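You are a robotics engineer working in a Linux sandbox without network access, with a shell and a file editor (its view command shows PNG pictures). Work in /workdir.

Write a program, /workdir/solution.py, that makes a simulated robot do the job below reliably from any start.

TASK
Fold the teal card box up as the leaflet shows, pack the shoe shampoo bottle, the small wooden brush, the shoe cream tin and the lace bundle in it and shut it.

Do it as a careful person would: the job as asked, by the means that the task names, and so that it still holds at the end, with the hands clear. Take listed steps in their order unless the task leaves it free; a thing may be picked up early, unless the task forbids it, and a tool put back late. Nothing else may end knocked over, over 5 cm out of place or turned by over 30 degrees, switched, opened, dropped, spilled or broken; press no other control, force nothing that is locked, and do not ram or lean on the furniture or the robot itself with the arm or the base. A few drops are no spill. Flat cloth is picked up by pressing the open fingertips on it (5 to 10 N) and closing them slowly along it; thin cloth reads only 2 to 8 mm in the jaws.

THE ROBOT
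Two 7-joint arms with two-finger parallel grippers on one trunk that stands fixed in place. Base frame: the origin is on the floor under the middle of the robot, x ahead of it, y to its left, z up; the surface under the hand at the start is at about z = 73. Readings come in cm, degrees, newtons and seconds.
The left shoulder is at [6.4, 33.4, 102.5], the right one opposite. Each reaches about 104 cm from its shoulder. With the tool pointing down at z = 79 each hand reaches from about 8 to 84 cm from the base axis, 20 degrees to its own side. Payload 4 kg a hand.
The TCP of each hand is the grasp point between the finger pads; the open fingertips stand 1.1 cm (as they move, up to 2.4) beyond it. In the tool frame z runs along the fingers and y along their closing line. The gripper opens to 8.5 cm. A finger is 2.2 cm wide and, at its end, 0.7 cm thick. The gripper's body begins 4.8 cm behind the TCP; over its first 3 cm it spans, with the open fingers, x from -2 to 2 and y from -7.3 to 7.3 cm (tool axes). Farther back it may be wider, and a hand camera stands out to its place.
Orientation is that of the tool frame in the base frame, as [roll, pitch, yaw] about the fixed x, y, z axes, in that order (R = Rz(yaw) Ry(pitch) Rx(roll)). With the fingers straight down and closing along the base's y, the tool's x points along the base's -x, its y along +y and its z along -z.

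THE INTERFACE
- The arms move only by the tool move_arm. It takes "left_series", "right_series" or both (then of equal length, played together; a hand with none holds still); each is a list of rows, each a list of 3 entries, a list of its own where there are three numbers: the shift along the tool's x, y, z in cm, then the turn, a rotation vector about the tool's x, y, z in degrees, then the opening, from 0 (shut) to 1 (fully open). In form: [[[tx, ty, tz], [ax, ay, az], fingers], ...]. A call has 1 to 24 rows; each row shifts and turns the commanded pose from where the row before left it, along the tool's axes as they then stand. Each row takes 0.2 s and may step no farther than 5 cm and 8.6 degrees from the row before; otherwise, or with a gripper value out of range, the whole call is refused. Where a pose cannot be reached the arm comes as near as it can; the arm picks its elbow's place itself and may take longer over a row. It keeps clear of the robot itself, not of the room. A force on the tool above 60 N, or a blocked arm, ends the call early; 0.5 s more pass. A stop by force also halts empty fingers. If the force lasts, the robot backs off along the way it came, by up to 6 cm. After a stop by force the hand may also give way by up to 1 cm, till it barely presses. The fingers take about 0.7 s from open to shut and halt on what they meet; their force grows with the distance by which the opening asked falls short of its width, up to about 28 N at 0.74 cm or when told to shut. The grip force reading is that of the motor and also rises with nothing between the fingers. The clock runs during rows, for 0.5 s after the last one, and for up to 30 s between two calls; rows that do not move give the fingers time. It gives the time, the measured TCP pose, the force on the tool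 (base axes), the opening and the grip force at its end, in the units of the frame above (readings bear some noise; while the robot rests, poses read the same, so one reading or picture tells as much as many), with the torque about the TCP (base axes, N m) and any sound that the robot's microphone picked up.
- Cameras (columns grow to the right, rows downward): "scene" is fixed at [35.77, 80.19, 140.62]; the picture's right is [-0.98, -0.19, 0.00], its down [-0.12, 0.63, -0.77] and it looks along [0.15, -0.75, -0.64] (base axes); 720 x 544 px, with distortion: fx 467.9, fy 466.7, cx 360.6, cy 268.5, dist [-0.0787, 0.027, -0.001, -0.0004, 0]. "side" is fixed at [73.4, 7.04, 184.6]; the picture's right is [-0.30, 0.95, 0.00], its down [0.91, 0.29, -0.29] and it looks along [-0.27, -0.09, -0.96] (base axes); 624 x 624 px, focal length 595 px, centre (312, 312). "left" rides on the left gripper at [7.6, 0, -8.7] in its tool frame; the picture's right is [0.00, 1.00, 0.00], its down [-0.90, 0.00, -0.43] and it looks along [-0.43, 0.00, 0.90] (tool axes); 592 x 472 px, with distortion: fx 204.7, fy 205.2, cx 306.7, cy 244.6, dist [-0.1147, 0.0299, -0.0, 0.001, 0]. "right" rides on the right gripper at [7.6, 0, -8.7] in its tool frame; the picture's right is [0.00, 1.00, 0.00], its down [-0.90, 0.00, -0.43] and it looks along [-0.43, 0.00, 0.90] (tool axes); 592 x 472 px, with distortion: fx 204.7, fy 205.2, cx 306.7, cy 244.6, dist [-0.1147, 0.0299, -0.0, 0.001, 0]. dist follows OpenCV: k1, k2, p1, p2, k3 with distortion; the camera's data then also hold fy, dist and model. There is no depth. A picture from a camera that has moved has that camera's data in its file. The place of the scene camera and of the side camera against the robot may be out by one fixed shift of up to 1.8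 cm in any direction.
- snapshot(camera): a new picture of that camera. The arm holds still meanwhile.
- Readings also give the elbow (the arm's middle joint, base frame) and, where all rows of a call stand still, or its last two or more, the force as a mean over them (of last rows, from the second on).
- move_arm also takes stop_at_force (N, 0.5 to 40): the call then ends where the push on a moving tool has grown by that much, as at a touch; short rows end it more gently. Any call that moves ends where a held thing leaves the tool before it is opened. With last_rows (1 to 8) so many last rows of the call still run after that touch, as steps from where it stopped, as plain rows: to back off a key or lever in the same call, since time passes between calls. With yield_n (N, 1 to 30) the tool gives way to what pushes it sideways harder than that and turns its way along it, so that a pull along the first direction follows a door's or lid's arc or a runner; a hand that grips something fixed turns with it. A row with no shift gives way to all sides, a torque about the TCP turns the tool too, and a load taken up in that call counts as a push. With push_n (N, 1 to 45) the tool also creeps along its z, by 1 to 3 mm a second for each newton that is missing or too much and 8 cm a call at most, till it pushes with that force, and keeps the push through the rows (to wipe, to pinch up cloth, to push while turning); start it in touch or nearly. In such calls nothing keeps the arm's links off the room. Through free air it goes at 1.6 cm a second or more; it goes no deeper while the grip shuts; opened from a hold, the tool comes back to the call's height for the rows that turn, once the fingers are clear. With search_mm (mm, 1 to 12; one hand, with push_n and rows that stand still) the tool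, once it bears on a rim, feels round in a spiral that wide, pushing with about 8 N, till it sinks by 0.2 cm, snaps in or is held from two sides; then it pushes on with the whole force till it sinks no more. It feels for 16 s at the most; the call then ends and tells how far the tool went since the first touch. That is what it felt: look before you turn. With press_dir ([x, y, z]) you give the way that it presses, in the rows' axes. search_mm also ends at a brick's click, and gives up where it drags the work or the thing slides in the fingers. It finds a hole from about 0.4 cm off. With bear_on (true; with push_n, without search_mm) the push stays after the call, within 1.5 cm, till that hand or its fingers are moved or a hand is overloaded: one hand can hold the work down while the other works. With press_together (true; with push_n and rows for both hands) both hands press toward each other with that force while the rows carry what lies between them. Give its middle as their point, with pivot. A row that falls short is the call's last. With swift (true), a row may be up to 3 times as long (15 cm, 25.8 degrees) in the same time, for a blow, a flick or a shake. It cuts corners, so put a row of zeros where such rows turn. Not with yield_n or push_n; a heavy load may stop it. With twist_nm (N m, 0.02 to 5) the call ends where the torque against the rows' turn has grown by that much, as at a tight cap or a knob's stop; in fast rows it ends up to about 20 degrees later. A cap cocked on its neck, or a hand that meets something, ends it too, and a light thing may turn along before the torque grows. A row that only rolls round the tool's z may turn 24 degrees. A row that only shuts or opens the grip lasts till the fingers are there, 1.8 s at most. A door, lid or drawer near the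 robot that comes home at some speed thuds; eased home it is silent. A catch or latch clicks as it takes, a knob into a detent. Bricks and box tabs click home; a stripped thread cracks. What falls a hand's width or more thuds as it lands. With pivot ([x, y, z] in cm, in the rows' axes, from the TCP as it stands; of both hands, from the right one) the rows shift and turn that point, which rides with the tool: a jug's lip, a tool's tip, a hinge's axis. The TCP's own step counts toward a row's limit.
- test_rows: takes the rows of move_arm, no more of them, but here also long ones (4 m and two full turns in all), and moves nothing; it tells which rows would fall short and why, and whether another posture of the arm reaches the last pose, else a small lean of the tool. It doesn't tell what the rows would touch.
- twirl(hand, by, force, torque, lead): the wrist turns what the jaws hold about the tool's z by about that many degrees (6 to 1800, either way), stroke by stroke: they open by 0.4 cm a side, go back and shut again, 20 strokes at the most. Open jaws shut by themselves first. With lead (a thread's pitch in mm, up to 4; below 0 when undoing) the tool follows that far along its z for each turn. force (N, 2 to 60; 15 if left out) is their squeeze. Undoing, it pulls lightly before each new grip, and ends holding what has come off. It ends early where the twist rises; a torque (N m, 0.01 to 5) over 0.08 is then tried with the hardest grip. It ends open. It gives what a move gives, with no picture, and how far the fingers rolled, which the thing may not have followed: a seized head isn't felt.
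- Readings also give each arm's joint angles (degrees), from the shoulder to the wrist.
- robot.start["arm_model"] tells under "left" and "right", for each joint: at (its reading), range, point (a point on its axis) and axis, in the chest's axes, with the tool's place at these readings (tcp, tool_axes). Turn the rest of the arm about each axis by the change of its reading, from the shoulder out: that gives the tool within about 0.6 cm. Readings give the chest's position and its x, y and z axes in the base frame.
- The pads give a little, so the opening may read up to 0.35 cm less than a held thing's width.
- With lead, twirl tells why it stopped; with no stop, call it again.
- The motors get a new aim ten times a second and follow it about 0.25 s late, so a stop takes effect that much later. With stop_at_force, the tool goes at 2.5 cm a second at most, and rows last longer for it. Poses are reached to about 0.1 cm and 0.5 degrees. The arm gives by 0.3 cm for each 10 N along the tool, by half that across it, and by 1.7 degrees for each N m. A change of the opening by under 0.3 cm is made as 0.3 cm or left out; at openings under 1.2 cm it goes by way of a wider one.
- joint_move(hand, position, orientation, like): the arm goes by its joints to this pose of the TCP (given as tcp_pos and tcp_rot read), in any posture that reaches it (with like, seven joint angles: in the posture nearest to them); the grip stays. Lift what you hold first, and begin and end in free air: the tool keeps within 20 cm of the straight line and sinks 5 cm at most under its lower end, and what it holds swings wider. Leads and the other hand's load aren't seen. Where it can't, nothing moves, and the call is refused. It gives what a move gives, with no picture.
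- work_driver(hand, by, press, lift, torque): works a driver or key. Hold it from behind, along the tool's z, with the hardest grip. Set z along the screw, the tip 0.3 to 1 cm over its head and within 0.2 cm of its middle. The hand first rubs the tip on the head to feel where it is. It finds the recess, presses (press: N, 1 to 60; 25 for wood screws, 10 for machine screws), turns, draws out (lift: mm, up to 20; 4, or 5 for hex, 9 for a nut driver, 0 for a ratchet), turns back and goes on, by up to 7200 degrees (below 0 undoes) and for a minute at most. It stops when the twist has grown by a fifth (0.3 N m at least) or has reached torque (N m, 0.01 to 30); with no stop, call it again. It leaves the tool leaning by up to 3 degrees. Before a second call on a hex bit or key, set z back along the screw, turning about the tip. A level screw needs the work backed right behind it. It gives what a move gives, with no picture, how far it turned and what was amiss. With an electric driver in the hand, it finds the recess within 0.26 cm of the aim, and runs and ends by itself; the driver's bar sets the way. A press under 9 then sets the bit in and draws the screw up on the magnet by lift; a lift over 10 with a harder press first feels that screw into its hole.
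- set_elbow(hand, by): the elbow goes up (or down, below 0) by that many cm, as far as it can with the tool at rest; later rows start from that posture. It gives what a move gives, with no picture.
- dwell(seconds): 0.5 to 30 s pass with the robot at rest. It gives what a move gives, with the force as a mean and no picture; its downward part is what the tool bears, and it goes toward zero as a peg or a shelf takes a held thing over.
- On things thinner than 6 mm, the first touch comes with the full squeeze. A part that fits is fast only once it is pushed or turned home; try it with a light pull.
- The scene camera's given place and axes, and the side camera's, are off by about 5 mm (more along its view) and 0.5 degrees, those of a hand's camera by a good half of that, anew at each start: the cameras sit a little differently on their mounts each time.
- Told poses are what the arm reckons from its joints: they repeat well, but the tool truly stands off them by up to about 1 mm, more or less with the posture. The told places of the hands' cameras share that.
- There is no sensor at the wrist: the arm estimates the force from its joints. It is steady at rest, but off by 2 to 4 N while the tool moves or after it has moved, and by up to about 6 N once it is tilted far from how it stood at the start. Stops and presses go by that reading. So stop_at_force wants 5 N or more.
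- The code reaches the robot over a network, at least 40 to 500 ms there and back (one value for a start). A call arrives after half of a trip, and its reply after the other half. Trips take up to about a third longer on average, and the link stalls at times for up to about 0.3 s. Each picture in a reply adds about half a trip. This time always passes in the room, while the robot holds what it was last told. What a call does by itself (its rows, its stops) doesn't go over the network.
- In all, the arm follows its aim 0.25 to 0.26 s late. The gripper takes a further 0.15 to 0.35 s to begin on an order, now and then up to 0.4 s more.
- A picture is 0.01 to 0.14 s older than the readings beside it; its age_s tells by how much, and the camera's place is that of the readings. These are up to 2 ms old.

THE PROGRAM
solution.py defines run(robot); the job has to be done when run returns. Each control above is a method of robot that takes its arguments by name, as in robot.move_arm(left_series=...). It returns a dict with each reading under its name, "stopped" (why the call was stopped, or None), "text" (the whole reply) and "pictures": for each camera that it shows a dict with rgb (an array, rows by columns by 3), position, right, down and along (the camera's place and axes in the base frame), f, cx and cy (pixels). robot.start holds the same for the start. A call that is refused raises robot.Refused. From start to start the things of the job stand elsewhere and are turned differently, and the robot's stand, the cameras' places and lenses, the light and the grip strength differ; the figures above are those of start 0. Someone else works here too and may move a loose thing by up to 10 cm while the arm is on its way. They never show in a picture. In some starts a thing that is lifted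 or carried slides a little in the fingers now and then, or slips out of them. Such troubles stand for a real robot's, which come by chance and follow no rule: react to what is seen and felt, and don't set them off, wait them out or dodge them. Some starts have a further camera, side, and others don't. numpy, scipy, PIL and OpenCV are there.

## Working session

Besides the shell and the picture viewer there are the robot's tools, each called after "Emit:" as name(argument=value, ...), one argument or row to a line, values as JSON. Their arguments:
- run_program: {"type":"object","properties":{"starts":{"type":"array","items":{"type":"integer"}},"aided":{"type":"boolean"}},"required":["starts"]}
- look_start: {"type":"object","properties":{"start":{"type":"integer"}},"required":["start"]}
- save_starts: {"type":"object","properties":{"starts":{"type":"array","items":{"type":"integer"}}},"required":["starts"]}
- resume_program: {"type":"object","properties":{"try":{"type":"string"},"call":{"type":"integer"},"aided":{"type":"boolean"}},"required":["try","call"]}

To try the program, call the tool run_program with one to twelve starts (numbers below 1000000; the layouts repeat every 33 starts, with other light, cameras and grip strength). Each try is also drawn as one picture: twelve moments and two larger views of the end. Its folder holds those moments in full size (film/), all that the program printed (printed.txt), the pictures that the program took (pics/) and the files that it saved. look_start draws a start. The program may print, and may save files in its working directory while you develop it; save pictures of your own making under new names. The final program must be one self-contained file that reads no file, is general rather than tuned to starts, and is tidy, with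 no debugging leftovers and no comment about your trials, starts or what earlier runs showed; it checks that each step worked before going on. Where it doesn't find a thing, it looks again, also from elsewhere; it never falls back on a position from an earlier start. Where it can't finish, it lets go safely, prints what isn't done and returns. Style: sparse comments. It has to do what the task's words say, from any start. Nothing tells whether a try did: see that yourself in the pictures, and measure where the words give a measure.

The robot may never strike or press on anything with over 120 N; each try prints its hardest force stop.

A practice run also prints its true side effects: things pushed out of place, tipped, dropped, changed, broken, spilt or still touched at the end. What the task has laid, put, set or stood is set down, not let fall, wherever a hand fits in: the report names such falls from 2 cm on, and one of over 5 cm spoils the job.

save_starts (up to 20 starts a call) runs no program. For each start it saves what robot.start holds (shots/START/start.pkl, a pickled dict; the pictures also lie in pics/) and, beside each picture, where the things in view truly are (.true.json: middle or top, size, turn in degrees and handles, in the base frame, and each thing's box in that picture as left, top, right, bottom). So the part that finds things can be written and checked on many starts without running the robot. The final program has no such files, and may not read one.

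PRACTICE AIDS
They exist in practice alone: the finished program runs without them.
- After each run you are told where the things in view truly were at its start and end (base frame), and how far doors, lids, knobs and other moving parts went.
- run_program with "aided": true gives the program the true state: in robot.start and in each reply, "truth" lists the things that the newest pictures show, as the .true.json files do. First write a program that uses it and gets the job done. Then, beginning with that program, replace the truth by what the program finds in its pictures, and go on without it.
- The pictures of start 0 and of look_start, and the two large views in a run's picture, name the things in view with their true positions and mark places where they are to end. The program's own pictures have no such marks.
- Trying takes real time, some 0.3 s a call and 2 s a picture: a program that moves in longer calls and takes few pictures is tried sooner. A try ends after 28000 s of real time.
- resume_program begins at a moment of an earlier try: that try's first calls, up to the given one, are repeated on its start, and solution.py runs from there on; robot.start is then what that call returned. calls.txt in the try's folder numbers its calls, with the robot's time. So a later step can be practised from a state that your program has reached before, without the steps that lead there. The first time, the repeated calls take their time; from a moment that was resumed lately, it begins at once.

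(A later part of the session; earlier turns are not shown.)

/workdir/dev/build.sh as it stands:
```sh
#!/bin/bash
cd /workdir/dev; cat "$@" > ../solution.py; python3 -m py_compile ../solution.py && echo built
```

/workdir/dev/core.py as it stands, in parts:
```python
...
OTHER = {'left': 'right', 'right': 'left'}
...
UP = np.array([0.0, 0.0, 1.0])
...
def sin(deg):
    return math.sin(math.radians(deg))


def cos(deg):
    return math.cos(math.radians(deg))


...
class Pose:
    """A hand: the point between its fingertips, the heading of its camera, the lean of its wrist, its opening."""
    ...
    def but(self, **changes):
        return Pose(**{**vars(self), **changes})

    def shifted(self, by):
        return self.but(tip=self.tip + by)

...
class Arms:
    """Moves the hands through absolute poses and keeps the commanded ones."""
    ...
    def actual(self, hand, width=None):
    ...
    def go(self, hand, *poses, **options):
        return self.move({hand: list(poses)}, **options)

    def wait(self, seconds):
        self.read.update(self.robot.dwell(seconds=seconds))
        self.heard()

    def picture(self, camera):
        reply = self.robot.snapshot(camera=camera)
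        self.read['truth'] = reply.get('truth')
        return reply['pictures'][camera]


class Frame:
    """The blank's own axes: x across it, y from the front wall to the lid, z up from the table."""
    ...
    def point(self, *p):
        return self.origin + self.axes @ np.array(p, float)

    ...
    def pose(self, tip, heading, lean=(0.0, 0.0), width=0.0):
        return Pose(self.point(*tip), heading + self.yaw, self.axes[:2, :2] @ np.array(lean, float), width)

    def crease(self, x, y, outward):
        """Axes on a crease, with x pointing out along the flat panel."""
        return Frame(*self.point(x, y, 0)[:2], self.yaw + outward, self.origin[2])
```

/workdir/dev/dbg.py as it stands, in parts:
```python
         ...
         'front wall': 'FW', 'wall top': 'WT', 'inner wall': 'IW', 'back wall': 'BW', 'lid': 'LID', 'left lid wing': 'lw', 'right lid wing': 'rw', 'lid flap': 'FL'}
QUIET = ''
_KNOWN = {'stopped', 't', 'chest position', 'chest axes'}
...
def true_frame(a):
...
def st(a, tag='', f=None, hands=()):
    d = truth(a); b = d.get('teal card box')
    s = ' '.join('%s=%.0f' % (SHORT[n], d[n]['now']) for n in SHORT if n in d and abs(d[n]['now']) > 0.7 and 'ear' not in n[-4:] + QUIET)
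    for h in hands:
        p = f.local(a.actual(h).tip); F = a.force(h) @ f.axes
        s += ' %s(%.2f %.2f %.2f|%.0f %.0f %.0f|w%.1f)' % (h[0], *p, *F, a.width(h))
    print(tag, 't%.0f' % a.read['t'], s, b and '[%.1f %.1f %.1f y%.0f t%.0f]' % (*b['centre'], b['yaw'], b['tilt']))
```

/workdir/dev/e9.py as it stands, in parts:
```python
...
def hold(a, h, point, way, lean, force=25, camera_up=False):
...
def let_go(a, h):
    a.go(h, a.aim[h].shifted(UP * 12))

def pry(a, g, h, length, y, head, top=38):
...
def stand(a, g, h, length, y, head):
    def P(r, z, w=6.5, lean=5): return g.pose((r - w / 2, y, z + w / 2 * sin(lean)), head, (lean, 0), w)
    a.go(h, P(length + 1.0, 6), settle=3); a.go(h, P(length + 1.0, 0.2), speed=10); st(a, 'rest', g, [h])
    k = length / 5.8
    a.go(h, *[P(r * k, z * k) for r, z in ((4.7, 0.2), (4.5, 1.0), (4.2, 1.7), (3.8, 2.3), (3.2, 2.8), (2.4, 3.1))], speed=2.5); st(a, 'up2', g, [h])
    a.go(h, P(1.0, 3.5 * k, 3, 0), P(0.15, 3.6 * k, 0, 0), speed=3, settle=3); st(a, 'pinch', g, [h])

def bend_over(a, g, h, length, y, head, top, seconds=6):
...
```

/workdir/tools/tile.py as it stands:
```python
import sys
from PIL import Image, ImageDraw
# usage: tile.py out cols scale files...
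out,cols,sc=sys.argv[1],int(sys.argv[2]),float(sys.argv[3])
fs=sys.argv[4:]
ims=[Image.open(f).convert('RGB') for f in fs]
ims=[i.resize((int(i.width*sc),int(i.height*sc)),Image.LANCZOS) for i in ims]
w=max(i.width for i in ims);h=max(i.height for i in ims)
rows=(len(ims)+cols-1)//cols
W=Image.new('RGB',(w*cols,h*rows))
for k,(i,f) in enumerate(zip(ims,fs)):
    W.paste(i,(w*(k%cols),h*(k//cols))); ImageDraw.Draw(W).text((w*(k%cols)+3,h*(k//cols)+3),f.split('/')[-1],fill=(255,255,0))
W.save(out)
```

Emit:
resume_program(
  try="028_start1",
  call=132,
  aided=true,
)

```text
start 1: the program ran to its end; ended at 348 s after 20 calls; force stops 0; side effects: none; picture: runs/031_start1/film.png
truly, at the start (base frame, cm): teal card box middle [63.1, 17.9, 73.1], turned 28.0 degrees; shoe shampoo bottle middle [57.8, -14.7, 74.4], turned 73.0 degrees; teal card box inside top [63.0, 18.0, 73.3], turned 28.0 degrees; small wooden brush middle [64.1, -16.7, 74.5], turned 68.0 degrees; shoe cream tin middle [70.7, -19.0, 74.4], turned 71.0 degrees; lace bundle middle [77.3, -21.2, 74.3], turned 75.0 degrees; teal card box left back ear middle [46.0, 22.1, 73.1], turned to 0.0 degrees (shut 90.0, open 0.0); teal card box left side middle [51.6, 11.7, 73.1], turned to 0.0 degrees (shut 90.0, open 0.0); teal card box back wall middle [57.4, 28.5, 73.1], turned to -0.0 degrees (shut 90.0, open 0.0); cream goods tray middle [67.3, -17.8, 73.6], turned 71.0 degrees; teal card box left lid wing middle [41.2, 33.4, 73.1], turned to 0.0 degrees (shut 90.0, open 0.0); teal card box left front ear middle [57.1, 1.4, 73.1], turned to -0.0 degrees (shut 90.0, open 0.0); teal card box lid middle [51.9, 38.7, 73.1], turned to -0.0 degrees (shut 90.0, open 0.0);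 teal card box front wall middle [68.8, 7.2, 73.1], turned to -0.0 degrees (shut 90.0, open 0.0); teal card box right back ear middle [69.0, 34.4, 73.1], turned to 0.0 degrees (shut 90.0, open 0.0); teal card box wall top middle [70.3, 4.4, 73.1], turned to 0.0 degrees (shut 90.0, open 0.0)
truly, at the end (base frame, cm): teal card box middle [58.6, 18.1, 73.2], turned 2.0 degrees; shoe shampoo bottle middle [57.8, -14.7, 74.4], turned 73.0 degrees; teal card box inside top [58.6, 18.2, 73.3], turned 2.0 degrees; small wooden brush middle [64.1, -16.7, 74.5], turned 68.0 degrees; shoe cream tin middle [70.7, -19.0, 74.4], turned 71.0 degrees; lace bundle middle [77.3, -21.2, 74.3], turned 75.0 degrees; teal card box inner wall middle [58.9, 7.8, 79.5], turned to 72.4 degrees (shut 90.0, open 0.0); teal card box wall top middle [59.0, 5.2, 78.0], turned to 33.3 degrees (shut 90.0, open 0.0); teal card box front wall middle [58.9, 7.1, 75.4], turned to 50.9 degrees (shut 90.0, open 0.0); teal card box right front ear middle [66.3, 9.4, 76.3], turned to 87.8 degrees (shut 90.0, open 0.0); teal card box left front ear middle [51.5, 8.9, 76.2], turned to 88.0 degrees (shut 90.0, open 0.0); teal card box left side middle [48.3, 17.7, 76.1], turned to 87.7 degrees (shut 90.0, open 0.0); teal card box right side middle [69.0, 18.4, 76.1], turned to 85.4 degrees (shut 90.0, open 0.0); teal card box left back ear middle [51.0, 26.9, 76.2], turned to 84.2 degrees (shut 90.0, open 0.0); teal card box right back ear middle [65.8, 27.4, 76.3], turned to 83.7 degrees (shut 90.0, open 0.0); teal card box back wall middle [58.2, 30.1, 73.2], turned to -0.0 degrees (shut 90.0, open 0.0)
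truly, parts that move: teal card box left back ear turns from 90 (shut) to 0 (open) degrees: 0 at the start, 0 to 84.2 on the way, 84.2 at the end; teal card box left side turns from 90 (shut) to 0 (open) degrees: 0 at the start, 0 to 88 on the way, 87.7 at the end; teal card box back wall turns from 90 (shut) to 0 (open) degrees: -0 at the start, -1.1 to 0.6 on the way, -0 at the end; teal card box left lid wing turns from 90 (shut) to 0 (open) degrees: 0 at the start, 0 to 0 on the way, 0 at the end; teal card box left front ear turns from 90 (shut) to 0 (open) degrees: -0 at the start, -0 to 88 on the way, 88 at the end; teal card box lid turns from 90 (shut) to 0 (open) degrees: -0 at the start, -0 to -0 on the way, 0 at the end; teal card box front wall turns from 90 (shut) to 0 (open) degrees: -0 at the start, -0 to 90.4 on the way, 50.9 at the end; teal card box right back ear turns from 90 (shut) to 0 (open) degrees: 0 at the start, 0 to 83.7 on the way, 83.7 at the end
cage t317 LS=88 RS=88 FW=90 WT=51 IW=122 r(-0.61 1.80 1.72|2 -3 2|w1.5) [57.5 17.9 73.1 y2 t0]
above t329 LS=88 RS=88 FW=90 WT=52 IW=121 r(-0.62 1.26 1.71|1 2 -0|w1.4) l(-0.61 -6.01 8.02|1 -3 2|w0.0) [57.8 18.0 73.2 y1 t0]
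top t331 LS=88 RS=88 FW=90 WT=52 IW=121 r(-0.49 1.40 1.63|-1 5 -0|w1.4) l(-0.49 -5.93 7.14|0 -5 6|w0.0) [58.0 17.8 73.1 y1 t0]
top t332 LS=88 RS=88 FW=90 WT=52 IW=121 r(-0.42 1.44 1.57|-1 6 -0|w1.4) l(-0.43 -5.95 6.63|0 -6 6|w0.0) [58.0 17.8 73.2 y1 t0]
top t333 LS=88 RS=88 FW=90 WT=53 IW=121 r(-0.41 1.44 1.57|-1 6 -0|w1.4) l(-0.43 -5.94 6.53|-2 -8 13|w0.0) [58.0 17.8 73.2 y1 t0]
top t335 LS=88 RS=88 FW=90 WT=54 IW=120 r(-0.39 1.44 1.55|-1 6 -0|w1.4) l(-0.39 -5.93 6.49|-3 -10 22|w0.0) [58.0 17.8 73.2 y1 t0]
w t338 LS=88 RS=88 FW=90 WT=57 IW=120 BW=-1 r(-0.27 1.47 1.54|1 7 -0|w1.1) l(-0.34 -5.92 6.48|-3 -9 22|w0.0) [58.0 17.8 73.3 y1 t1]
w t340 LS=88 RS=88 FW=90 WT=59 IW=120 r(-0.15 1.47 1.53|2 5 -1|w0.9) l(-0.45 -5.89 6.43|-4 -9 23|w0.0) [58.0 17.8 73.2 y1 t0]
w t342 LS=88 RS=88 FW=90 WT=62 IW=113 r(-0.35 1.46 1.52|1 8 -5|w1.4) l(-0.41 -5.89 6.43|-4 -10 21|w0.0) [58.0 17.8 73.2 y1 t0]
open t346 LS=88 RS=86 FW=63 WT=34 IW=76 r(-0.66 1.29 1.77|-1 3 1|w6.0) [57.9 18.2 73.3 y1 t1]
done t347 LS=88 RS=85 FW=51 WT=33 IW=72 r(-0.33 1.45 11.87|4 2 -1|w6.0) [58.6 18.1 73.2 y2 t0]
done t347 LS=88 RS=85 FW=51 WT=33 IW=72 [58.6 18.1 73.2 y2 t0]
```

```bash
cd /workdir && ls runs/031_start1/pics && python3 tools/tile.py view/a.png 2 1.3 runs/031_start1/pics/*_left.png runs/031_start1/pics/*_right.png
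```

```text
171_side.json
171_side.png
175_left.json
175_left.png
183_right.json
183_right.png
191_scene.json
191_scene.png
192_side.json
192_side.png
```

View /workdir/view/a.png

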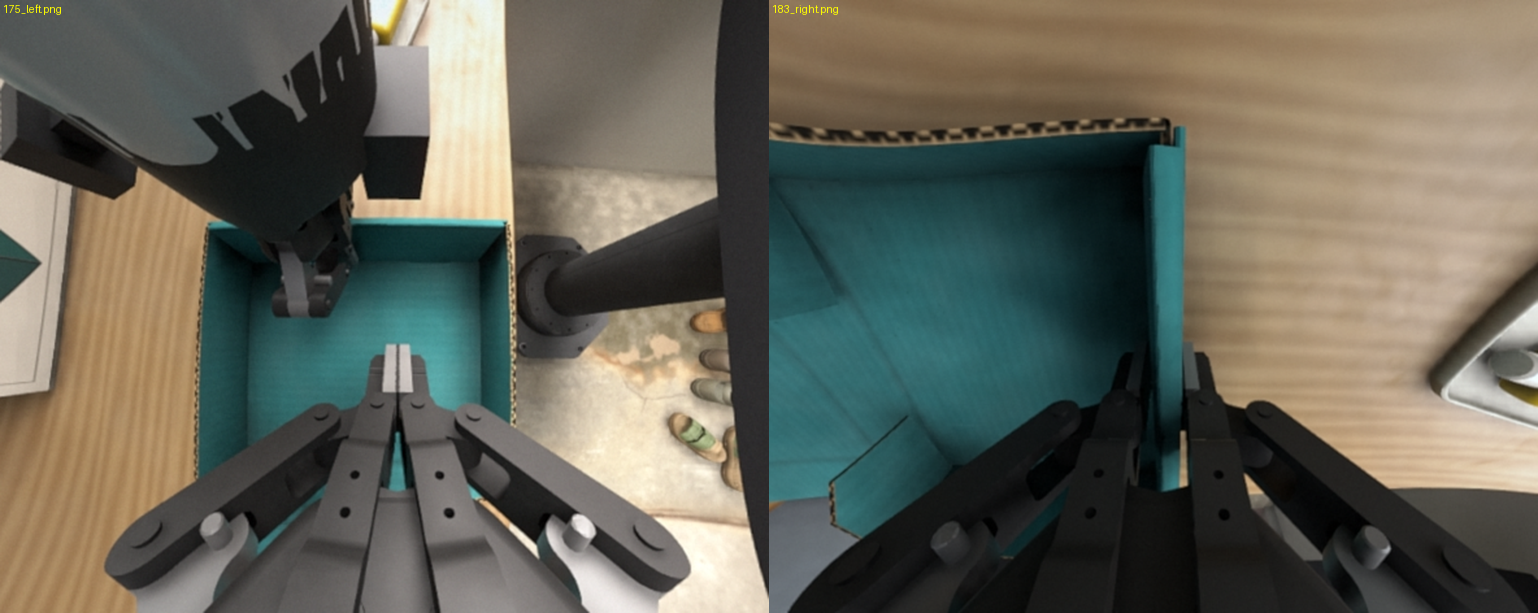

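```bash
cd /workdir && cat > dev/r.py <<'E'

def run(robot):
    a = Arms(robot)
    a.picture('side')
    h, k, head = 'right', 'left', 90
    g = true_frame(a).crease(0, -9.16, -90)
    a.aim[h] = g.pose((0.15 - 0.6, 0, 1.7), head, (0, 0), 1.2)
    a.go(h, g.pose((-0.45, 0, 1.9), head, (0, 0), 1.5), g.pose((-0.45, 2, 1.9), head, (0, 15), 1.5), speed=3, settle=4); st(a, 'cage', g, [h])
    let_go(a, k); a.aim[k] = a.actual(k, 0)
    g = true_frame(a).crease(0, -9.16, -90)
    def K(z): return g.pose((-0.6, -5, z), 90, (-20, -20), 0)
    a.go(k, K(14), K(7.9), settle=1); st(a, 'above', g, [h, k])
    for z in (6.4, 5.6, 5.0, 4.5):
        a.go(k, K(z), speed=2, settle=1); st(a, 'top', g, [h, k])
    for w in (1.2, 0, 1.3):
        a.go(h, a.aim[h].but(width=w), settle=5); st(a, 'w', g, [h, k])
    a.go(k, K(14))
    a.go(h, a.aim[h].but(width=6), settle=4); st(a, 'open', g, [h])
    a.go(h, a.aim[h].shifted(UP * 10)); st(a, 'done', g, [h])
    a.picture('scene'); a.picture('side'); st(a, 'done')
E
dev/build.sh core.py dbg.py e9.py e10.py r.py
```

```text
built
```

Emit:
resume_program(
  try="028_start1",
  call=132,
  aided=true,
)

```text
start 1: the program ran to its end; ended at 340 s after 17 calls; force stops 0; side effects: none; picture: runs/032_start1/film.png
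truly, at the start (base frame, cm): teal card box middle [63.1, 17.9, 73.1], turned 28.0 degrees; shoe shampoo bottle middle [57.8, -14.7, 74.4], turned 73.0 degrees; teal card box inside top [63.0, 18.0, 73.3], turned 28.0 degrees; small wooden brush middle [64.1, -16.7, 74.5], turned 68.0 degrees; shoe cream tin middle [70.7, -19.0, 74.4], turned 71.0 degrees; lace bundle middle [77.3, -21.2, 74.3], turned 75.0 degrees; teal card box left back ear middle [46.0, 22.1, 73.1], turned to 0.0 degrees (shut 90.0, open 0.0); teal card box left side middle [51.6, 11.7, 73.1], turned to 0.0 degrees (shut 90.0, open 0.0); teal card box back wall middle [57.4, 28.5, 73.1], turned to -0.0 degrees (shut 90.0, open 0.0); cream goods tray middle [67.3, -17.8, 73.6], turned 71.0 degrees; teal card box left lid wing middle [41.2, 33.4, 73.1], turned to 0.0 degrees (shut 90.0, open 0.0); teal card box left front ear middle [57.1, 1.4, 73.1], turned to -0.0 degrees (shut 90.0, open 0.0); teal card box lid middle [51.9, 38.7, 73.1], turned to -0.0 degrees (shut 90.0, open 0.0); teal card box front wall middle [68.8, 7.2, 73.1], turned to -0.0 degrees (shut 90.0, open 0.0); teal card box right back ear middle [69.0, 34.4, 73.1], turned to 0.0 degrees (shut 90.0, open 0.0); teal card box wall top middle [70.3, 4.4, 73.1], turned to 0.0 degrees (shut 90.0, open 0.0)
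truly, at the end (base frame, cm): teal card box middle [57.0, 18.0, 73.2], turned 4.0 degrees; shoe shampoo bottle middle [57.8, -14.7, 74.4], turned 73.0 degrees; teal card box inside top [56.9, 18.1, 73.3], turned 4.0 degrees; small wooden brush middle [64.1, -16.7, 74.5], turned 68.0 degrees; shoe cream tin middle [70.7, -19.0, 74.4], turned 71.0 degrees; lace bundle middle [77.3, -21.2, 74.3], turned 75.0 degrees; teal card box wall top middle [57.6, 9.1, 79.0], turned to 86.6 degrees (shut 90.0, open 0.0); teal card box inner wall middle [57.6, 9.5, 76.1], turned to 92.6 degrees (shut 90.0, open 0.0); teal card box front wall middle [57.6, 8.8, 76.1], turned to 89.5 degrees (shut 90.0, open 0.0); teal card box right front ear middle [64.8, 9.7, 76.1], turned to 89.6 degrees (shut 90.0, open 0.0); teal card box right side middle [67.1, 18.7, 76.1], turned to 89.1 degrees (shut 90.0, open 0.0); teal card box left side middle [46.8, 17.3, 76.1], turned to 89.1 degrees (shut 90.0, open 0.0); teal card box right back ear middle [63.6, 27.6, 76.1], turned to 83.7 degrees (shut 90.0, open 0.0); teal card box left back ear middle [49.1, 26.6, 76.1], turned to 84.2 degrees (shut 90.0, open 0.0); teal card box back wall middle [56.1, 30.0, 73.2], turned to -0.1 degrees (shut 90.0, open 0.0); cream goods tray middle [67.3, -17.8, 73.6], turned 71.0 degrees
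truly, parts that move: teal card box left back ear turns from 90 (shut) to 0 (open) degrees: 0 at the start, 0 to 84.2 on the way, 84.2 at the end; teal card box left side turns from 90 (shut) to 0 (open) degrees: 0 at the start, 0 to 89.1 on the way, 89.1 at the end; teal card box back wall turns from 90 (shut) to 0 (open) degrees: -0 at the start, -0.9 to -0 on the way, -0.1 at the end; teal card box left lid wing turns from 90 (shut) to 0 (open) degrees: 0 at the start, 0 to 0 on the way, 0 at the end; teal card box left front ear turns from 90 (shut) to 0 (open) degrees: -0 at the start, -0 to -0 on the way, -0 at the end; teal card box lid turns from 90 (shut) to 0 (open) degrees: -0 at the start, -0 to -0 on the way, -0 at the end; teal card box front wall turns from 90 (shut) to 0 (open) degrees: -0 at the start, -0 to 90.5 on the way, 89.5 at the end; teal card box right back ear turns from 90 (shut) to 0 (open) degrees: 0 at the start, 0 to 83.7 on the way, 83.7 at the end
  ! 316 right hand out of reach, approached as far as the arm can: row 5 (row 5: joint 4 at its end (1 is at the shoulder); short by 0.6 cm and 3.0 degrees)
cage t316 LS=88 RS=88 FW=90 WT=55 IW=124 r(-0.33 1.26 1.87|3 -6 5|w1.0) [57.2 17.9 73.1 y1 t0]
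  ! 317 stopped in row 2 (right hand): the held thing left the tool; the commanded pose is now the measured one
above t321 LS=88 RS=88 FW=90 WT=50 IW=120 r(-0.62 1.27 1.80|1 -0 0|w1.6) l(-0.63 -5.06 7.99|1 -1 1|w0.0) [57.4 17.8 73.1 y1 t0]
top t323 LS=88 RS=88 FW=90 WT=50 IW=120 r(-0.62 1.28 1.80|1 0 -0|w1.6) l(-0.66 -4.98 6.75|-2 -1 8|w0.0) [57.4 17.8 73.2 y1 t0]
top t324 LS=88 RS=88 FW=90 WT=51 IW=120 BW=-1 r(-0.60 1.28 1.81|1 1 -1|w1.6) l(-0.60 -4.96 6.71|-3 -4 20|w0.0) [57.4 17.8 73.2 y1 t1]
top t326 LS=88 RS=88 FW=90 WT=66 IW=106 BW=-1 r(-0.55 1.27 1.80|3 1 -1|w1.6) l(-0.65 -4.94 6.53|-5 -6 28|w0.0) [57.4 17.8 73.2 y1 t1]
top t327 LS=88 RS=88 FW=89 WT=73 IW=100 BW=-1 r(-0.52 1.28 1.80|3 2 -1|w1.6) l(-0.67 -4.92 6.43|-6 -9 36|w0.0) [57.4 17.8 73.2 y1 t1]
w t329 LS=88 RS=88 FW=89 WT=72 IW=102 r(-0.48 1.33 1.81|3 3 -0|w1.4) l(-0.68 -4.89 6.45|-7 -9 37|w0.0) [57.4 17.7 73.2 y1 t0]
w t332 LS=88 RS=88 FW=90 WT=71 IW=109 r(-0.30 1.34 1.79|5 3 -0|w0.9) l(-0.73 -4.87 6.44|-7 -9 37|w0.0) [57.4 17.8 73.2 y2 t0]
  ! 334 heard: click, click
w t334 LS=89 RS=89 FW=90 WT=87 IW=93 BW=-1 r(-0.46 1.23 1.81|5 1 -0|w1.4) l(-0.68 -4.84 6.27|-6 -7 33|w0.0) [57.4 17.8 73.2 y2 t1]
open t337 LS=89 RS=89 FW=90 WT=87 IW=93 r(-0.65 1.25 1.82|1 -0 1|w6.0) [57.0 18.0 73.2 y4 t0]
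  ! 340 right hand out of reach, approached as far as the arm can: row 3 (row 3: joint 4 at its end (1 is at the shoulder); short by 3.4 cm and 0.0 degrees)
done t340 LS=89 RS=89 FW=90 WT=87 IW=93 r(-0.45 1.04 8.46|-0 1 -1|w6.0) [57.0 18.0 73.2 y4 t0]
done t340 LS=89 RS=89 FW=90 WT=87 IW=93 [57.0 18.0 73.2 y4 t0]
```

```bash
cd /workdir
tail -3 runs/032_start1/calls.txt
cat > dev/e11.py <<'E'

def shift_box(a, h, goal):
    f = true_frame(a)
    def P(fr, z, w): return fr.pose((0, -8.82, z), 0, (0, 0), w)
    a.go(h, P(f, 8, 4), P(f, 3, 4)); a.go(h, P(f, 3, 0), settle=4)
    a.go(h, P(goal, 3, 0), speed=6, settle=1); a.go(h, P(goal, 3, 4), settle=3); a.go(h, P(goal, 12, 4)); st(a, 'shifted', goal, [h])

def wings(a, h, top=162):
    k = OTHER[h]
    for s in (1, -1):
        f = true_frame(a)
        g = f.crease(s * 9.7, 25.5, 90 - s * 90)
        a.go(h, g.pose((6.5, 0, 14), s * 90))
        hold(a, k, f.point(0, 23.5, 0), -90, 38, 32); st(a, 'hold', f, [k])
        pry(a, g, h, 5.1, 0, s * 90)
        g = true_frame(a).crease(s * 9.7, 25.5, 90 - s * 90)
        stand(a, g, h, 5.1, 0, s * 90)
        bend_over(a, g, h, 5.1, s * 2.5, s * 90, top)
        a.go(k, a.aim[k].shifted([0, -8, 12]))

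def flap(a, h, top=172):
    k = OTHER[h]; f = true_frame(a)
    g = f.crease(0, 32.25, 90)
    a.go(h, g.pose((6.5, 0, 14), -90))
    hold(a, k, f.point(0, 23.5, 0), -90, 38, 32); st(a, 'hold', f, [k])
    pry(a, g, h, 5.35, 0, -90)
    g = true_frame(a).crease(0, 32.25, 90)
    stand(a, g, h, 5.35, 0, -90)
    a.go(k, a.aim[k].shifted(UP * 3))
    hold(a, k, true_frame(a).point(0, 17.5, 0), -90, 38, 25)
    bend_over(a, g, h, 5.35, 0, -90, top)
    a.go(k, a.aim[k].shifted([0, -8, 14]))
E
cat > dev/r.py <<'E'

def run(robot):
    a = Arms(robot)
    a.picture('side')
    a.go('left', Pose((45, 35, 95), 0)); a.picture('side')
    shift_box(a, 'right', Frame(55, 8, 0, 73))
    a.picture('side')
    wings(a, 'left')
    flap(a, 'left')
    a.picture('scene'); a.picture('side'); st(a, 'done')
E
sed -i "s/and 'ear' not in n\[-4:\] + QUIET)/and SHORT[n] not in QUIET)/; s/^QUIET = ''/QUIET = 'lfe rfe lbe rbe LS RS FW WT IW'/" dev/dbg.py
dev/build.sh core.py dbg.py e9.py e10.py e11.py r.py
```

```text
147 339.6 s move_arm
148 339.9 s snapshot
149 340.2 s snapshot
built
```

Emit:
resume_program(
  try="032_start1",
  call=148,
  aided=true,
)

```text
start 1: the program ran to its end; ended at 516 s after 82 calls; force stops 0; side effects: none; picture: runs/033_start1/film.png
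truly, at the start (base frame, cm): teal card box middle [63.1, 17.9, 73.1], turned 28.0 degrees; shoe shampoo bottle middle [57.8, -14.7, 74.4], turned 73.0 degrees; teal card box inside top [63.0, 18.0, 73.3], turned 28.0 degrees; small wooden brush middle [64.1, -16.7, 74.5], turned 68.0 degrees; shoe cream tin middle [70.7, -19.0, 74.4], turned 71.0 degrees; lace bundle middle [77.3, -21.2, 74.3], turned 75.0 degrees; teal card box left back ear middle [46.0, 22.1, 73.1], turned to 0.0 degrees (shut 90.0, open 0.0); teal card box left side middle [51.6, 11.7, 73.1], turned to 0.0 degrees (shut 90.0, open 0.0); teal card box back wall middle [57.4, 28.5, 73.1], turned to -0.0 degrees (shut 90.0, open 0.0); cream goods tray middle [67.3, -17.8, 73.6], turned 71.0 degrees; teal card box left lid wing middle [41.2, 33.4, 73.1], turned to 0.0 degrees (shut 90.0, open 0.0); teal card box left front ear middle [57.1, 1.4, 73.1], turned to -0.0 degrees (shut 90.0, open 0.0); teal card box lid middle [51.9, 38.7, 73.1], turned to -0.0 degrees (shut 90.0, open 0.0); teal card box front wall middle [68.8, 7.2, 73.1], turned to -0.0 degrees (shut 90.0, open 0.0); teal card box right back ear middle [69.0, 34.4, 73.1], turned to 0.0 degrees (shut 90.0, open 0.0); teal card box wall top middle [70.3, 4.4, 73.1], turned to 0.0 degrees (shut 90.0, open 0.0)
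truly, at the end (base frame, cm): teal card box middle [55.4, 7.1, 73.2], turned 0.0 degrees; shoe shampoo bottle middle [57.8, -14.7, 74.4], turned 73.0 degrees; teal card box inside top [55.4, 7.3, 73.3], turned 0.0 degrees; small wooden brush middle [64.1, -16.7, 74.5], turned 68.0 degrees; shoe cream tin middle [70.7, -19.0, 74.4], turned 71.0 degrees; lace bundle middle [77.3, -21.2, 74.3], turned 75.0 degrees; teal card box lid flap middle [55.5, 38.8, 75.6], turned to 101.9 degrees (shut 90.0, open 0.0); teal card box left back ear middle [48.2, 16.2, 76.1], turned to 84.2 degrees (shut 90.0, open 0.0); teal card box right back ear middle [62.7, 16.2, 76.1], turned to 83.7 degrees (shut 90.0, open 0.0); teal card box lid middle [55.5, 30.7, 73.1], turned to 0.0 degrees (shut 90.0, open 0.0); teal card box back wall middle [55.4, 19.2, 73.2], turned to -0.0 degrees (shut 90.0, open 0.0); teal card box left lid wing middle [46.0, 31.1, 75.4], turned to 95.3 degrees (shut 90.0, open 0.0); teal card box right lid wing middle [65.0, 31.0, 75.4], turned to 95.3 degrees (shut 90.0, open 0.0); teal card box left side middle [45.2, 7.1, 76.1], turned to 89.0 degrees (shut 90.0, open 0.0); teal card box right side middle [65.6, 7.0, 76.1], turned to 89.0 degrees (shut 90.0, open 0.0); teal card box wall top middle [55.3, -1.8, 79.0], turned to 85.1 degrees (shut 90.0, open 0.0)
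truly, parts that move: teal card box left back ear turns from 90 (shut) to 0 (open) degrees: 0 at the start, 0 to 84.2 on the way, 84.2 at the end; teal card box left side turns from 90 (shut) to 0 (open) degrees: 0 at the start, 0 to 89.1 on the way, 89 at the end; teal card box back wall turns from 90 (shut) to 0 (open) degrees: -0 at the start, -0.9 to -0 on the way, -0 at the end; teal card box left lid wing turns from 90 (shut) to 0 (open) degrees: 0 at the start, -0.3 to 160.4 on the way, 95.3 at the end; teal card box left front ear turns from 90 (shut) to 0 (open) degrees: -0 at the start, -0 to -0 on the way, -0 at the end; teal card box lid turns from 90 (shut) to 0 (open) degrees: -0 at the start, -0 to 0.1 on the way, 0 at the end; teal card box front wall turns from 90 (shut) to 0 (open) degrees: -0 at the start, -0 to 90.5 on the way, 89.5 at the end; teal card box right back ear turns from 90 (shut) to 0 (open) degrees: 0 at the start, 0 to 83.7 on the way, 83.7 at the end
shifted t354  r(-0.18 -8.85 12.00|1 -0 -2|w4.0) [54.9 7.9 73.2 y0 t0]
hold t367  r(0.10 23.76 0.94|-5 -8 25|w0.0) [55.1 8.2 73.2 y0 t0]
edge t375 rw=6 l(5.07 0.25 0.51|22 3 -0|w0.0) [54.8 8.4 73.2 y0 t0]
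up t378 rw=44 l(3.74 0.25 3.44|14 4 8|w0.0) [54.8 8.4 73.2 y0 t0]
rest t383 rw=18 l(2.90 -0.10 0.55|0 -1 -0|w6.5) [54.8 8.4 73.2 y0 t0]
up2 t386 rw=59 l(-0.72 -0.12 3.25|6 -0 -0|w6.5) [54.8 8.4 73.2 y0 t0]
pinch t388 rw=88 l(0.11 -0.14 3.54|-1 -0 4|w0.3) [54.8 8.4 73.2 y0 t0]
over t393 rw=157 l(-5.10 2.32 1.90|1 -0 5|w2.5) [55.5 9.0 73.2 y2 t0]
over t395 rw=160 l(-5.12 2.33 1.67|-1 -1 5|w2.5) [55.5 9.0 73.2 y2 t0]
held t403 rw=160 l(-5.12 2.33 1.67|0 -1 4|w2.5) [55.5 9.0 73.2 y2 t0]
rest t406 rw=95 l(0.05 2.46 10.10|1 0 -1|w2.5) [55.5 9.0 73.2 y2 t0]
hold t416 rw=95 r(0.16 23.80 0.94|-6 -8 25|w0.0) [55.6 7.8 73.2 y2 t0]
edge t423 lw=3 rw=95 l(4.60 -0.03 0.15|12 -3 -1|w0.0) [56.2 7.9 73.2 y2 t0]
edge t424 lw=4 rw=95 l(4.07 0.01 0.26|14 -3 0|w0.0) [56.5 7.8 73.2 y1 t0]
up t429 lw=44 rw=95 l(2.43 0.02 3.35|15 -1 6|w0.0) [56.7 7.8 73.2 y1 t0]
rest t433 lw=18 rw=95 l(2.84 0.06 0.43|-1 -0 0|w6.5) [56.7 7.8 73.2 y1 t0]
up2 t437 lw=58 rw=95 l(-0.69 0.07 3.07|7 -1 2|w6.6) [56.7 7.8 73.2 y1 t0]
pinch t439 lw=89 rw=95 l(0.09 0.09 3.17|-1 0 0|w0.3) [56.7 7.8 73.2 y1 t0]
over t444 lw=160 rw=95 l(-5.20 -2.38 1.72|2 1 3|w2.5) [55.6 8.3 73.2 y-1 t0]
held t452 lw=160 rw=95 l(-5.25 -2.43 1.73|1 1 3|w2.5) [55.6 8.3 73.2 y-1 t0]
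rest t455 lw=95 rw=95 l(0.00 -2.46 10.02|-0 0 -1|w2.5) [55.6 8.3 73.2 y-1 t0]
hold t466 lw=95 rw=95 r(0.08 23.72 0.94|-4 -8 25|w0.0) [55.2 7.3 73.1 y0 t0]
edge t474 lw=95 rw=95 FL=4 l(5.53 -0.14 0.42|20 -2 2|w0.0) [55.2 7.2 73.1 y0 t0]
up t477 lw=95 rw=95 FL=46 l(3.99 -0.14 3.56|15 2 9|w0.0) [55.2 7.2 73.2 y0 t0]
rest t482 lw=95 rw=95 FL=19 l(3.12 -0.10 0.50|0 0 0|w6.5) [55.3 7.2 73.2 y0 t0]
up2 t486 lw=95 rw=95 FL=60 l(-0.84 -0.03 3.33|4 -2 0|w6.6) [55.3 7.2 73.2 y0 t0]
pinch t488 lw=95 rw=95 FL=89 l(0.06 -0.02 3.46|0 -1 2|w0.3) [55.3 7.2 73.2 y0 t0]
over t501 lw=95 rw=95 FL=172 l(-5.60 -0.10 1.03|1 -1 2|w2.5) [55.5 7.5 73.2 y0 t0]
held t509 lw=95 rw=95 FL=171 l(-5.58 -0.10 1.05|1 -1 2|w2.5) [55.5 7.5 73.2 y0 t0]
rest t512 lw=95 rw=95 FL=102 l(0.02 -0.07 10.10|-1 0 -0|w2.5) [55.5 7.5 73.2 y0 t0]
done t515 lw=95 rw=95 FL=102 [55.4 7.1 73.2 y0 t0]
```

```bash
cd /workdir && cut -c1-170 runs/033_start1/printed.txt | grep -v '^over' | head -40
```

```text
shifted t354  r(-0.18 -8.85 12.00|1 -0 -2|w4.0) [54.9 7.9 73.2 y0 t0]
hold t367  r(0.10 23.76 0.94|-5 -8 25|w0.0) [55.1 8.2 73.2 y0 t0]
edge t375 rw=6 l(5.07 0.25 0.51|22 3 -0|w0.0) [54.8 8.4 73.2 y0 t0]
up t378 rw=44 l(3.74 0.25 3.44|14 4 8|w0.0) [54.8 8.4 73.2 y0 t0]
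rest t383 rw=18 l(2.90 -0.10 0.55|0 -1 -0|w6.5) [54.8 8.4 73.2 y0 t0]
up2 t386 rw=59 l(-0.72 -0.12 3.25|6 -0 -0|w6.5) [54.8 8.4 73.2 y0 t0]
pinch t388 rw=88 l(0.11 -0.14 3.54|-1 -0 4|w0.3) [54.8 8.4 73.2 y0 t0]
held t403 rw=160 l(-5.12 2.33 1.67|0 -1 4|w2.5) [55.5 9.0 73.2 y2 t0]
rest t406 rw=95 l(0.05 2.46 10.10|1 0 -1|w2.5) [55.5 9.0 73.2 y2 t0]
hold t416 rw=95 r(0.16 23.80 0.94|-6 -8 25|w0.0) [55.6 7.8 73.2 y2 t0]
edge t423 lw=3 rw=95 l(4.60 -0.03 0.15|12 -3 -1|w0.0) [56.2 7.9 73.2 y2 t0]
edge t424 lw=4 rw=95 l(4.07 0.01 0.26|14 -3 0|w0.0) [56.5 7.8 73.2 y1 t0]
up t429 lw=44 rw=95 l(2.43 0.02 3.35|15 -1 6|w0.0) [56.7 7.8 73.2 y1 t0]
rest t433 lw=18 rw=95 l(2.84 0.06 0.43|-1 -0 0|w6.5) [56.7 7.8 73.2 y1 t0]
up2 t437 lw=58 rw=95 l(-0.69 0.07 3.07|7 -1 2|w6.6) [56.7 7.8 73.2 y1 t0]
pinch t439 lw=89 rw=95 l(0.09 0.09 3.17|-1 0 0|w0.3) [56.7 7.8 73.2 y1 t0]
held t452 lw=160 rw=95 l(-5.25 -2.43 1.73|1 1 3|w2.5) [55.6 8.3 73.2 y-1 t0]
rest t455 lw=95 rw=95 l(0.00 -2.46 10.02|-0 0 -1|w2.5) [55.6 8.3 73.2 y-1 t0]
hold t466 lw=95 rw=95 r(0.08 23.72 0.94|-4 -8 25|w0.0) [55.2 7.3 73.1 y0 t0]
edge t474 lw=95 rw=95 FL=4 l(5.53 -0.14 0.42|20 -2 2|w0.0) [55.2 7.2 73.1 y0 t0]
up t477 lw=95 rw=95 FL=46 l(3.99 -0.14 3.56|15 2 9|w0.0) [55.2 7.2 73.2 y0 t0]
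rest t482 lw=95 rw=95 FL=19 l(3.12 -0.10 0.50|0 0 0|w6.5) [55.3 7.2 73.2 y0 t0]
up2 t486 lw=95 rw=95 FL=60 l(-0.84 -0.03 3.33|4 -2 0|w6.6) [55.3 7.2 73.2 y0 t0]
pinch t488 lw=95 rw=95 FL=89 l(0.06 -0.02 3.46|0 -1 2|w0.3) [55.3 7.2 73.2 y0 t0]
held t509 lw=95 rw=95 FL=171 l(-5.58 -0.10 1.05|1 -1 2|w2.5) [55.5 7.5 73.2 y0 t0]
rest t512 lw=95 rw=95 FL=102 l(0.02 -0.07 10.10|-1 0 -0|w2.5) [55.5 7.5 73.2 y0 t0]
done t515 lw=95 rw=95 FL=102 [55.4 7.1 73.2 y0 t0]
```

```bash
cd /workdir
tail -3 runs/033_start1/calls.txt
cat >> dev/e11.py <<'E'

def close(a, h):
    k = OTHER[h]; f = true_frame(a)
    hold(a, k, f.point(0, -8.8, 6.1), -90, 45, 12); st(a, 'hold', f, [k])
    g = true_frame(a).crease(0, 9.15, 90)
    def P(b, w, t=3.3):
        psi = 102 + b / 2
        return g.pose((23.1 * cos(b) + t * cos(psi), 0, 0.15 + 23.1 * sin(b) + t * sin(psi)), -90, (90 - psi, 0), w)
    a.go(h, P(0, 4, 10), P(0, 4)); a.go(h, P(0, 0), settle=4); st(a, 'pinch', g, [h])
    a.go(h, *[P(b, 0) for b in range(4, 65, 4)], speed=8); st(a, 'raised', g, [h])
    a.go(h, *[P(b, 0) for b in range(60, 35, -4)], speed=8); st(a, 'eased', g, [h])
    a.go(h, P(36, 5), settle=3); a.go(h, P(36, 5, 10)); st(a, 'free', g, [h])
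    def Q(r, z): return g.pose((r + 1.25, 0, z), 0, (0, 0), 0)
    a.go(h, Q(20, 28), Q(23, 24), Q(23, 11))
    a.go(h, *[Q(23.1 * cos(b) + 0.15, 23.1 * sin(b) - 2) for b in range(35, 91, 5)], speed=8); st(a, 'upright', g, [h])
    a.picture('scene')
    def L(l, s=15.0): return Q(-s * sin(l) + 0.15 * cos(l), 5.96 + s * cos(l) + 0.15 * sin(l))
    a.go(h, *[L(l) for l in range(5, 51, 5)], speed=8); st(a, 'half', g, [h])
    a.go(k, a.aim[k].shifted([0, -8, 6]))
    for l in (60, 66, 72, 78, 84, 90):
        a.go(h, L(l), speed=5, settle=1); st(a, 'l%d' % l, g, [h])
    a.picture('scene')
    a.go(h, L(90).shifted(UP * -0.6), speed=2, settle=1); st(a, 'pressed', g, [h])
    a.wait(6)
    for z in (0.5, 2, 5, 12):
        a.go(h, L(90).shifted(UP * z), speed=4, settle=1); st(a, 'off', g, [h])
E
cat > dev/r.py <<'E'

def run(robot):
    a = Arms(robot)
    a.picture('side')
    close(a, 'left')
    a.picture('scene'); a.picture('side'); st(a, 'done')
E
dev/build.sh core.py dbg.py e9.py e10.py e11.py r.py
```

```text
228 514.6 s move_arm
229 514.9 s snapshot
230 515.3 s snapshot
built
```

Emit:
resume_program(
  try="033_start1",
  call=229,
  aided=true,
)

```text
start 1: the program ran to its end; ended at 581 s after 33 calls; force stops 0; side effects: none; picture: runs/034_start1/film.png
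truly, at the start (base frame, cm): teal card box middle [63.1, 17.9, 73.1], turned 28.0 degrees; shoe shampoo bottle middle [57.8, -14.7, 74.4], turned 73.0 degrees; teal card box inside top [63.0, 18.0, 73.3], turned 28.0 degrees; small wooden brush middle [64.1, -16.7, 74.5], turned 68.0 degrees; shoe cream tin middle [70.7, -19.0, 74.4], turned 71.0 degrees; lace bundle middle [77.3, -21.2, 74.3], turned 75.0 degrees; teal card box left back ear middle [46.0, 22.1, 73.1], turned to 0.0 degrees (shut 90.0, open 0.0); teal card box left side middle [51.6, 11.7, 73.1], turned to 0.0 degrees (shut 90.0, open 0.0); teal card box back wall middle [57.4, 28.5, 73.1], turned to -0.0 degrees (shut 90.0, open 0.0); cream goods tray middle [67.3, -17.8, 73.6], turned 71.0 degrees; teal card box left lid wing middle [41.2, 33.4, 73.1], turned to 0.0 degrees (shut 90.0, open 0.0); teal card box left front ear middle [57.1, 1.4, 73.1], turned to -0.0 degrees (shut 90.0, open 0.0); teal card box lid middle [51.9, 38.7, 73.1], turned to -0.0 degrees (shut 90.0, open 0.0); teal card box front wall middle [68.8, 7.2, 73.1], turned to -0.0 degrees (shut 90.0, open 0.0); teal card box right back ear middle [69.0, 34.4, 73.1], turned to 0.0 degrees (shut 90.0, open 0.0); teal card box wall top middle [70.3, 4.4, 73.1], turned to 0.0 degrees (shut 90.0, open 0.0)
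truly, at the end (base frame, cm): teal card box middle [55.4, 7.7, 73.1], turned 0.0 degrees; shoe shampoo bottle middle [57.8, -14.7, 74.4], turned 73.0 degrees; teal card box inside top [55.4, 7.9, 73.3], turned 0.0 degrees; small wooden brush middle [64.1, -16.7, 74.5], turned 68.0 degrees; shoe cream tin middle [70.7, -19.0, 74.4], turned 71.0 degrees; lace bundle middle [77.3, -21.2, 74.3], turned 75.0 degrees; teal card box wall top middle [55.4, -1.2, 79.0], turned to 84.0 degrees (shut 90.0, open 0.0); teal card box front wall middle [55.3, -1.5, 76.1], turned to 89.5 degrees (shut 90.0, open 0.0); teal card box inner wall middle [55.4, -0.8, 76.2], turned to 95.2 degrees (shut 90.0, open 0.0); cream goods tray middle [67.3, -17.8, 73.6], turned 71.0 degrees; teal card box left side middle [45.2, 7.7, 76.1], turned to 89.0 degrees (shut 90.0, open 0.0); teal card box right side middle [65.6, 7.6, 76.1], turned to 89.0 degrees (shut 90.0, open 0.0); teal card box left back ear middle [48.2, 16.7, 76.1], turned to 86.9 degrees (shut 90.0, open 0.0); teal card box right back ear middle [62.7, 16.6, 76.1], turned to 86.9 degrees (shut 90.0, open 0.0); teal card box back wall middle [55.5, 19.7, 73.7], turned to 11.4 degrees (shut 90.0, open 0.0); teal card box lid middle [55.5, 31.1, 75.7], turned to -2.1 degrees (shut 90.0, open 0.0)
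truly, parts that move: teal card box left back ear turns from 90 (shut) to 0 (open) degrees: 0 at the start, 0 to 86.9 on the way, 86.9 at the end; teal card box left side turns from 90 (shut) to 0 (open) degrees: 0 at the start, 0 to 89.1 on the way, 89 at the end; teal card box back wall turns from 90 (shut) to 0 (open) degrees: -0 at the start, -0.2 to 11.4 on the way, 11.4 at the end; teal card box left lid wing turns from 90 (shut) to 0 (open) degrees: 0 at the start, -0.3 to 160.4 on the way, 95.2 at the end; teal card box left front ear turns from 90 (shut) to 0 (open) degrees: -0 at the start, -0 to -0 on the way, -0 at the end; teal card box lid turns from 90 (shut) to 0 (open) degrees: -0 at the start, -2.1 to 14 on the way, -2.1 at the end; teal card box front wall turns from 90 (shut) to 0 (open) degrees: -0 at the start, -0 to 90.4 on the way, 89.5 at the end; teal card box right back ear turns from 90 (shut) to 0 (open) degrees: 0 at the start, 0 to 86.9 on the way, 86.9 at the end
hold t522 lw=95 rw=95 FL=102 r(0.10 -8.80 6.35|1 -1 7|w0.0) [55.4 7.1 73.1 y0 t0]
pinch t526 lw=95 rw=95 FL=102 l(22.42 0.07 3.39|-1 0 1|w0.3) [55.4 7.1 73.1 y0 t0]
raised t533 LID=13 lw=95 rw=95 FL=67 l(7.88 0.11 23.27|3 -1 2|w0.3) [55.4 7.5 73.2 y0 t0]
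eased t537 LID=5 lw=95 rw=95 FL=84 l(17.18 0.04 16.62|2 -3 4|w0.3) [55.4 7.4 73.2 y0 t0]
free t540 LID=-2 lw=95 FL=87 l(13.68 0.12 22.47|-0 -1 0|w5.0) [55.4 7.6 73.1 y0 t0]
upright t551 BW=11 l(1.43 0.18 21.10|2 -2 0|w0.0) [55.4 7.7 73.1 y0 t0]
half t554 BW=11 l(-10.11 0.21 15.75|2 -1 -0|w0.0) [55.4 7.7 73.1 y0 t0]
l60 t557 BW=11 l(-11.65 0.23 13.65|1 -2 1|w0.0) [55.4 7.7 73.1 y0 t0]
l66 t559 BW=11 l(-12.38 0.30 12.17|2 -1 2|w0.0) [55.4 7.7 73.1 y0 t0]
l72 t560 BW=11 l(-12.93 0.31 10.74|0 -1 0|w0.0) [55.4 7.7 73.1 y0 t0]
l78 t561 BW=11 l(-13.32 0.28 9.22|-0 -1 0|w0.0) [55.4 7.7 73.1 y0 t0]
l84 t563 BW=11 l(-13.65 0.29 7.70|1 -1 1|w0.0) [55.4 7.7 73.1 y0 t0]
l90 t564 BW=11 l(-13.77 0.29 6.16|-0 -1 0|w0.0) [55.4 7.7 73.1 y0 t0]
pressed t566 BW=11 l(-13.73 0.27 5.56|1 -1 -1|w0.0) [55.4 7.7 73.1 y0 t0]
off t574 BW=11 l(-13.71 0.32 6.66|1 -1 -1|w0.0) [55.4 7.7 73.1 y0 t0]
off t575 BW=11 l(-13.74 0.25 8.12|1 -1 1|w0.0) [55.4 7.7 73.1 y0 t0]
off t577 BW=11 l(-13.71 0.28 11.13|0 0 -1|w0.0) [55.4 7.7 73.1 y0 t0]
off t580 BW=11 l(-13.72 0.26 18.20|1 -1 -0|w0.0) [55.4 7.7 73.1 y0 t0]
done t580 BW=11 [55.4 7.7 73.1 y0 t0]
```

```bash
cd /workdir
python3 - <<'E'
s=open('dev/e11.py').read()
i=s.index("    def P(b, w, t=3.3):"); j=s.index("    a.picture('scene')\n    def L(")
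s=s[:i]+'''    def Q(r, z): return g.pose((r + 1.1, 0, z), 0, (0, 0), 0)
    a.go(h, Q(24.2, 10), Q(24.2, 0.8), settle=1); a.go(h, Q(24.2, -0.05), Q(22.3, -0.05), speed=2, settle=1); st(a, 'edge', g, [h])
    def A(b): return Q(23.1 * cos(b) - 0.8 * max(0, 1 - b / 60) + 0.15, 23.1 * sin(b) - 2 * min(1, b / 50))
    a.go(h, *[A(b) for b in (1, 2, 3, 4, 6, 8, 10)], speed=4); st(a, 'b10', g, [h])
    a.go(h, *[A(b) for b in range(13, 41, 3)], speed=8); st(a, 'b40', g, [h])
    a.go(h, *[A(b) for b in range(45, 91, 5)], speed=8); st(a, 'upright', g, [h])
'''+s[j:]
s=s.replace("-90, 45, 12)","-90, 45, 25)")
open('dev/e11.py','w').write(s)
E
dev/build.sh core.py dbg.py e9.py e10.py e11.py r.py
```

```text
built
```

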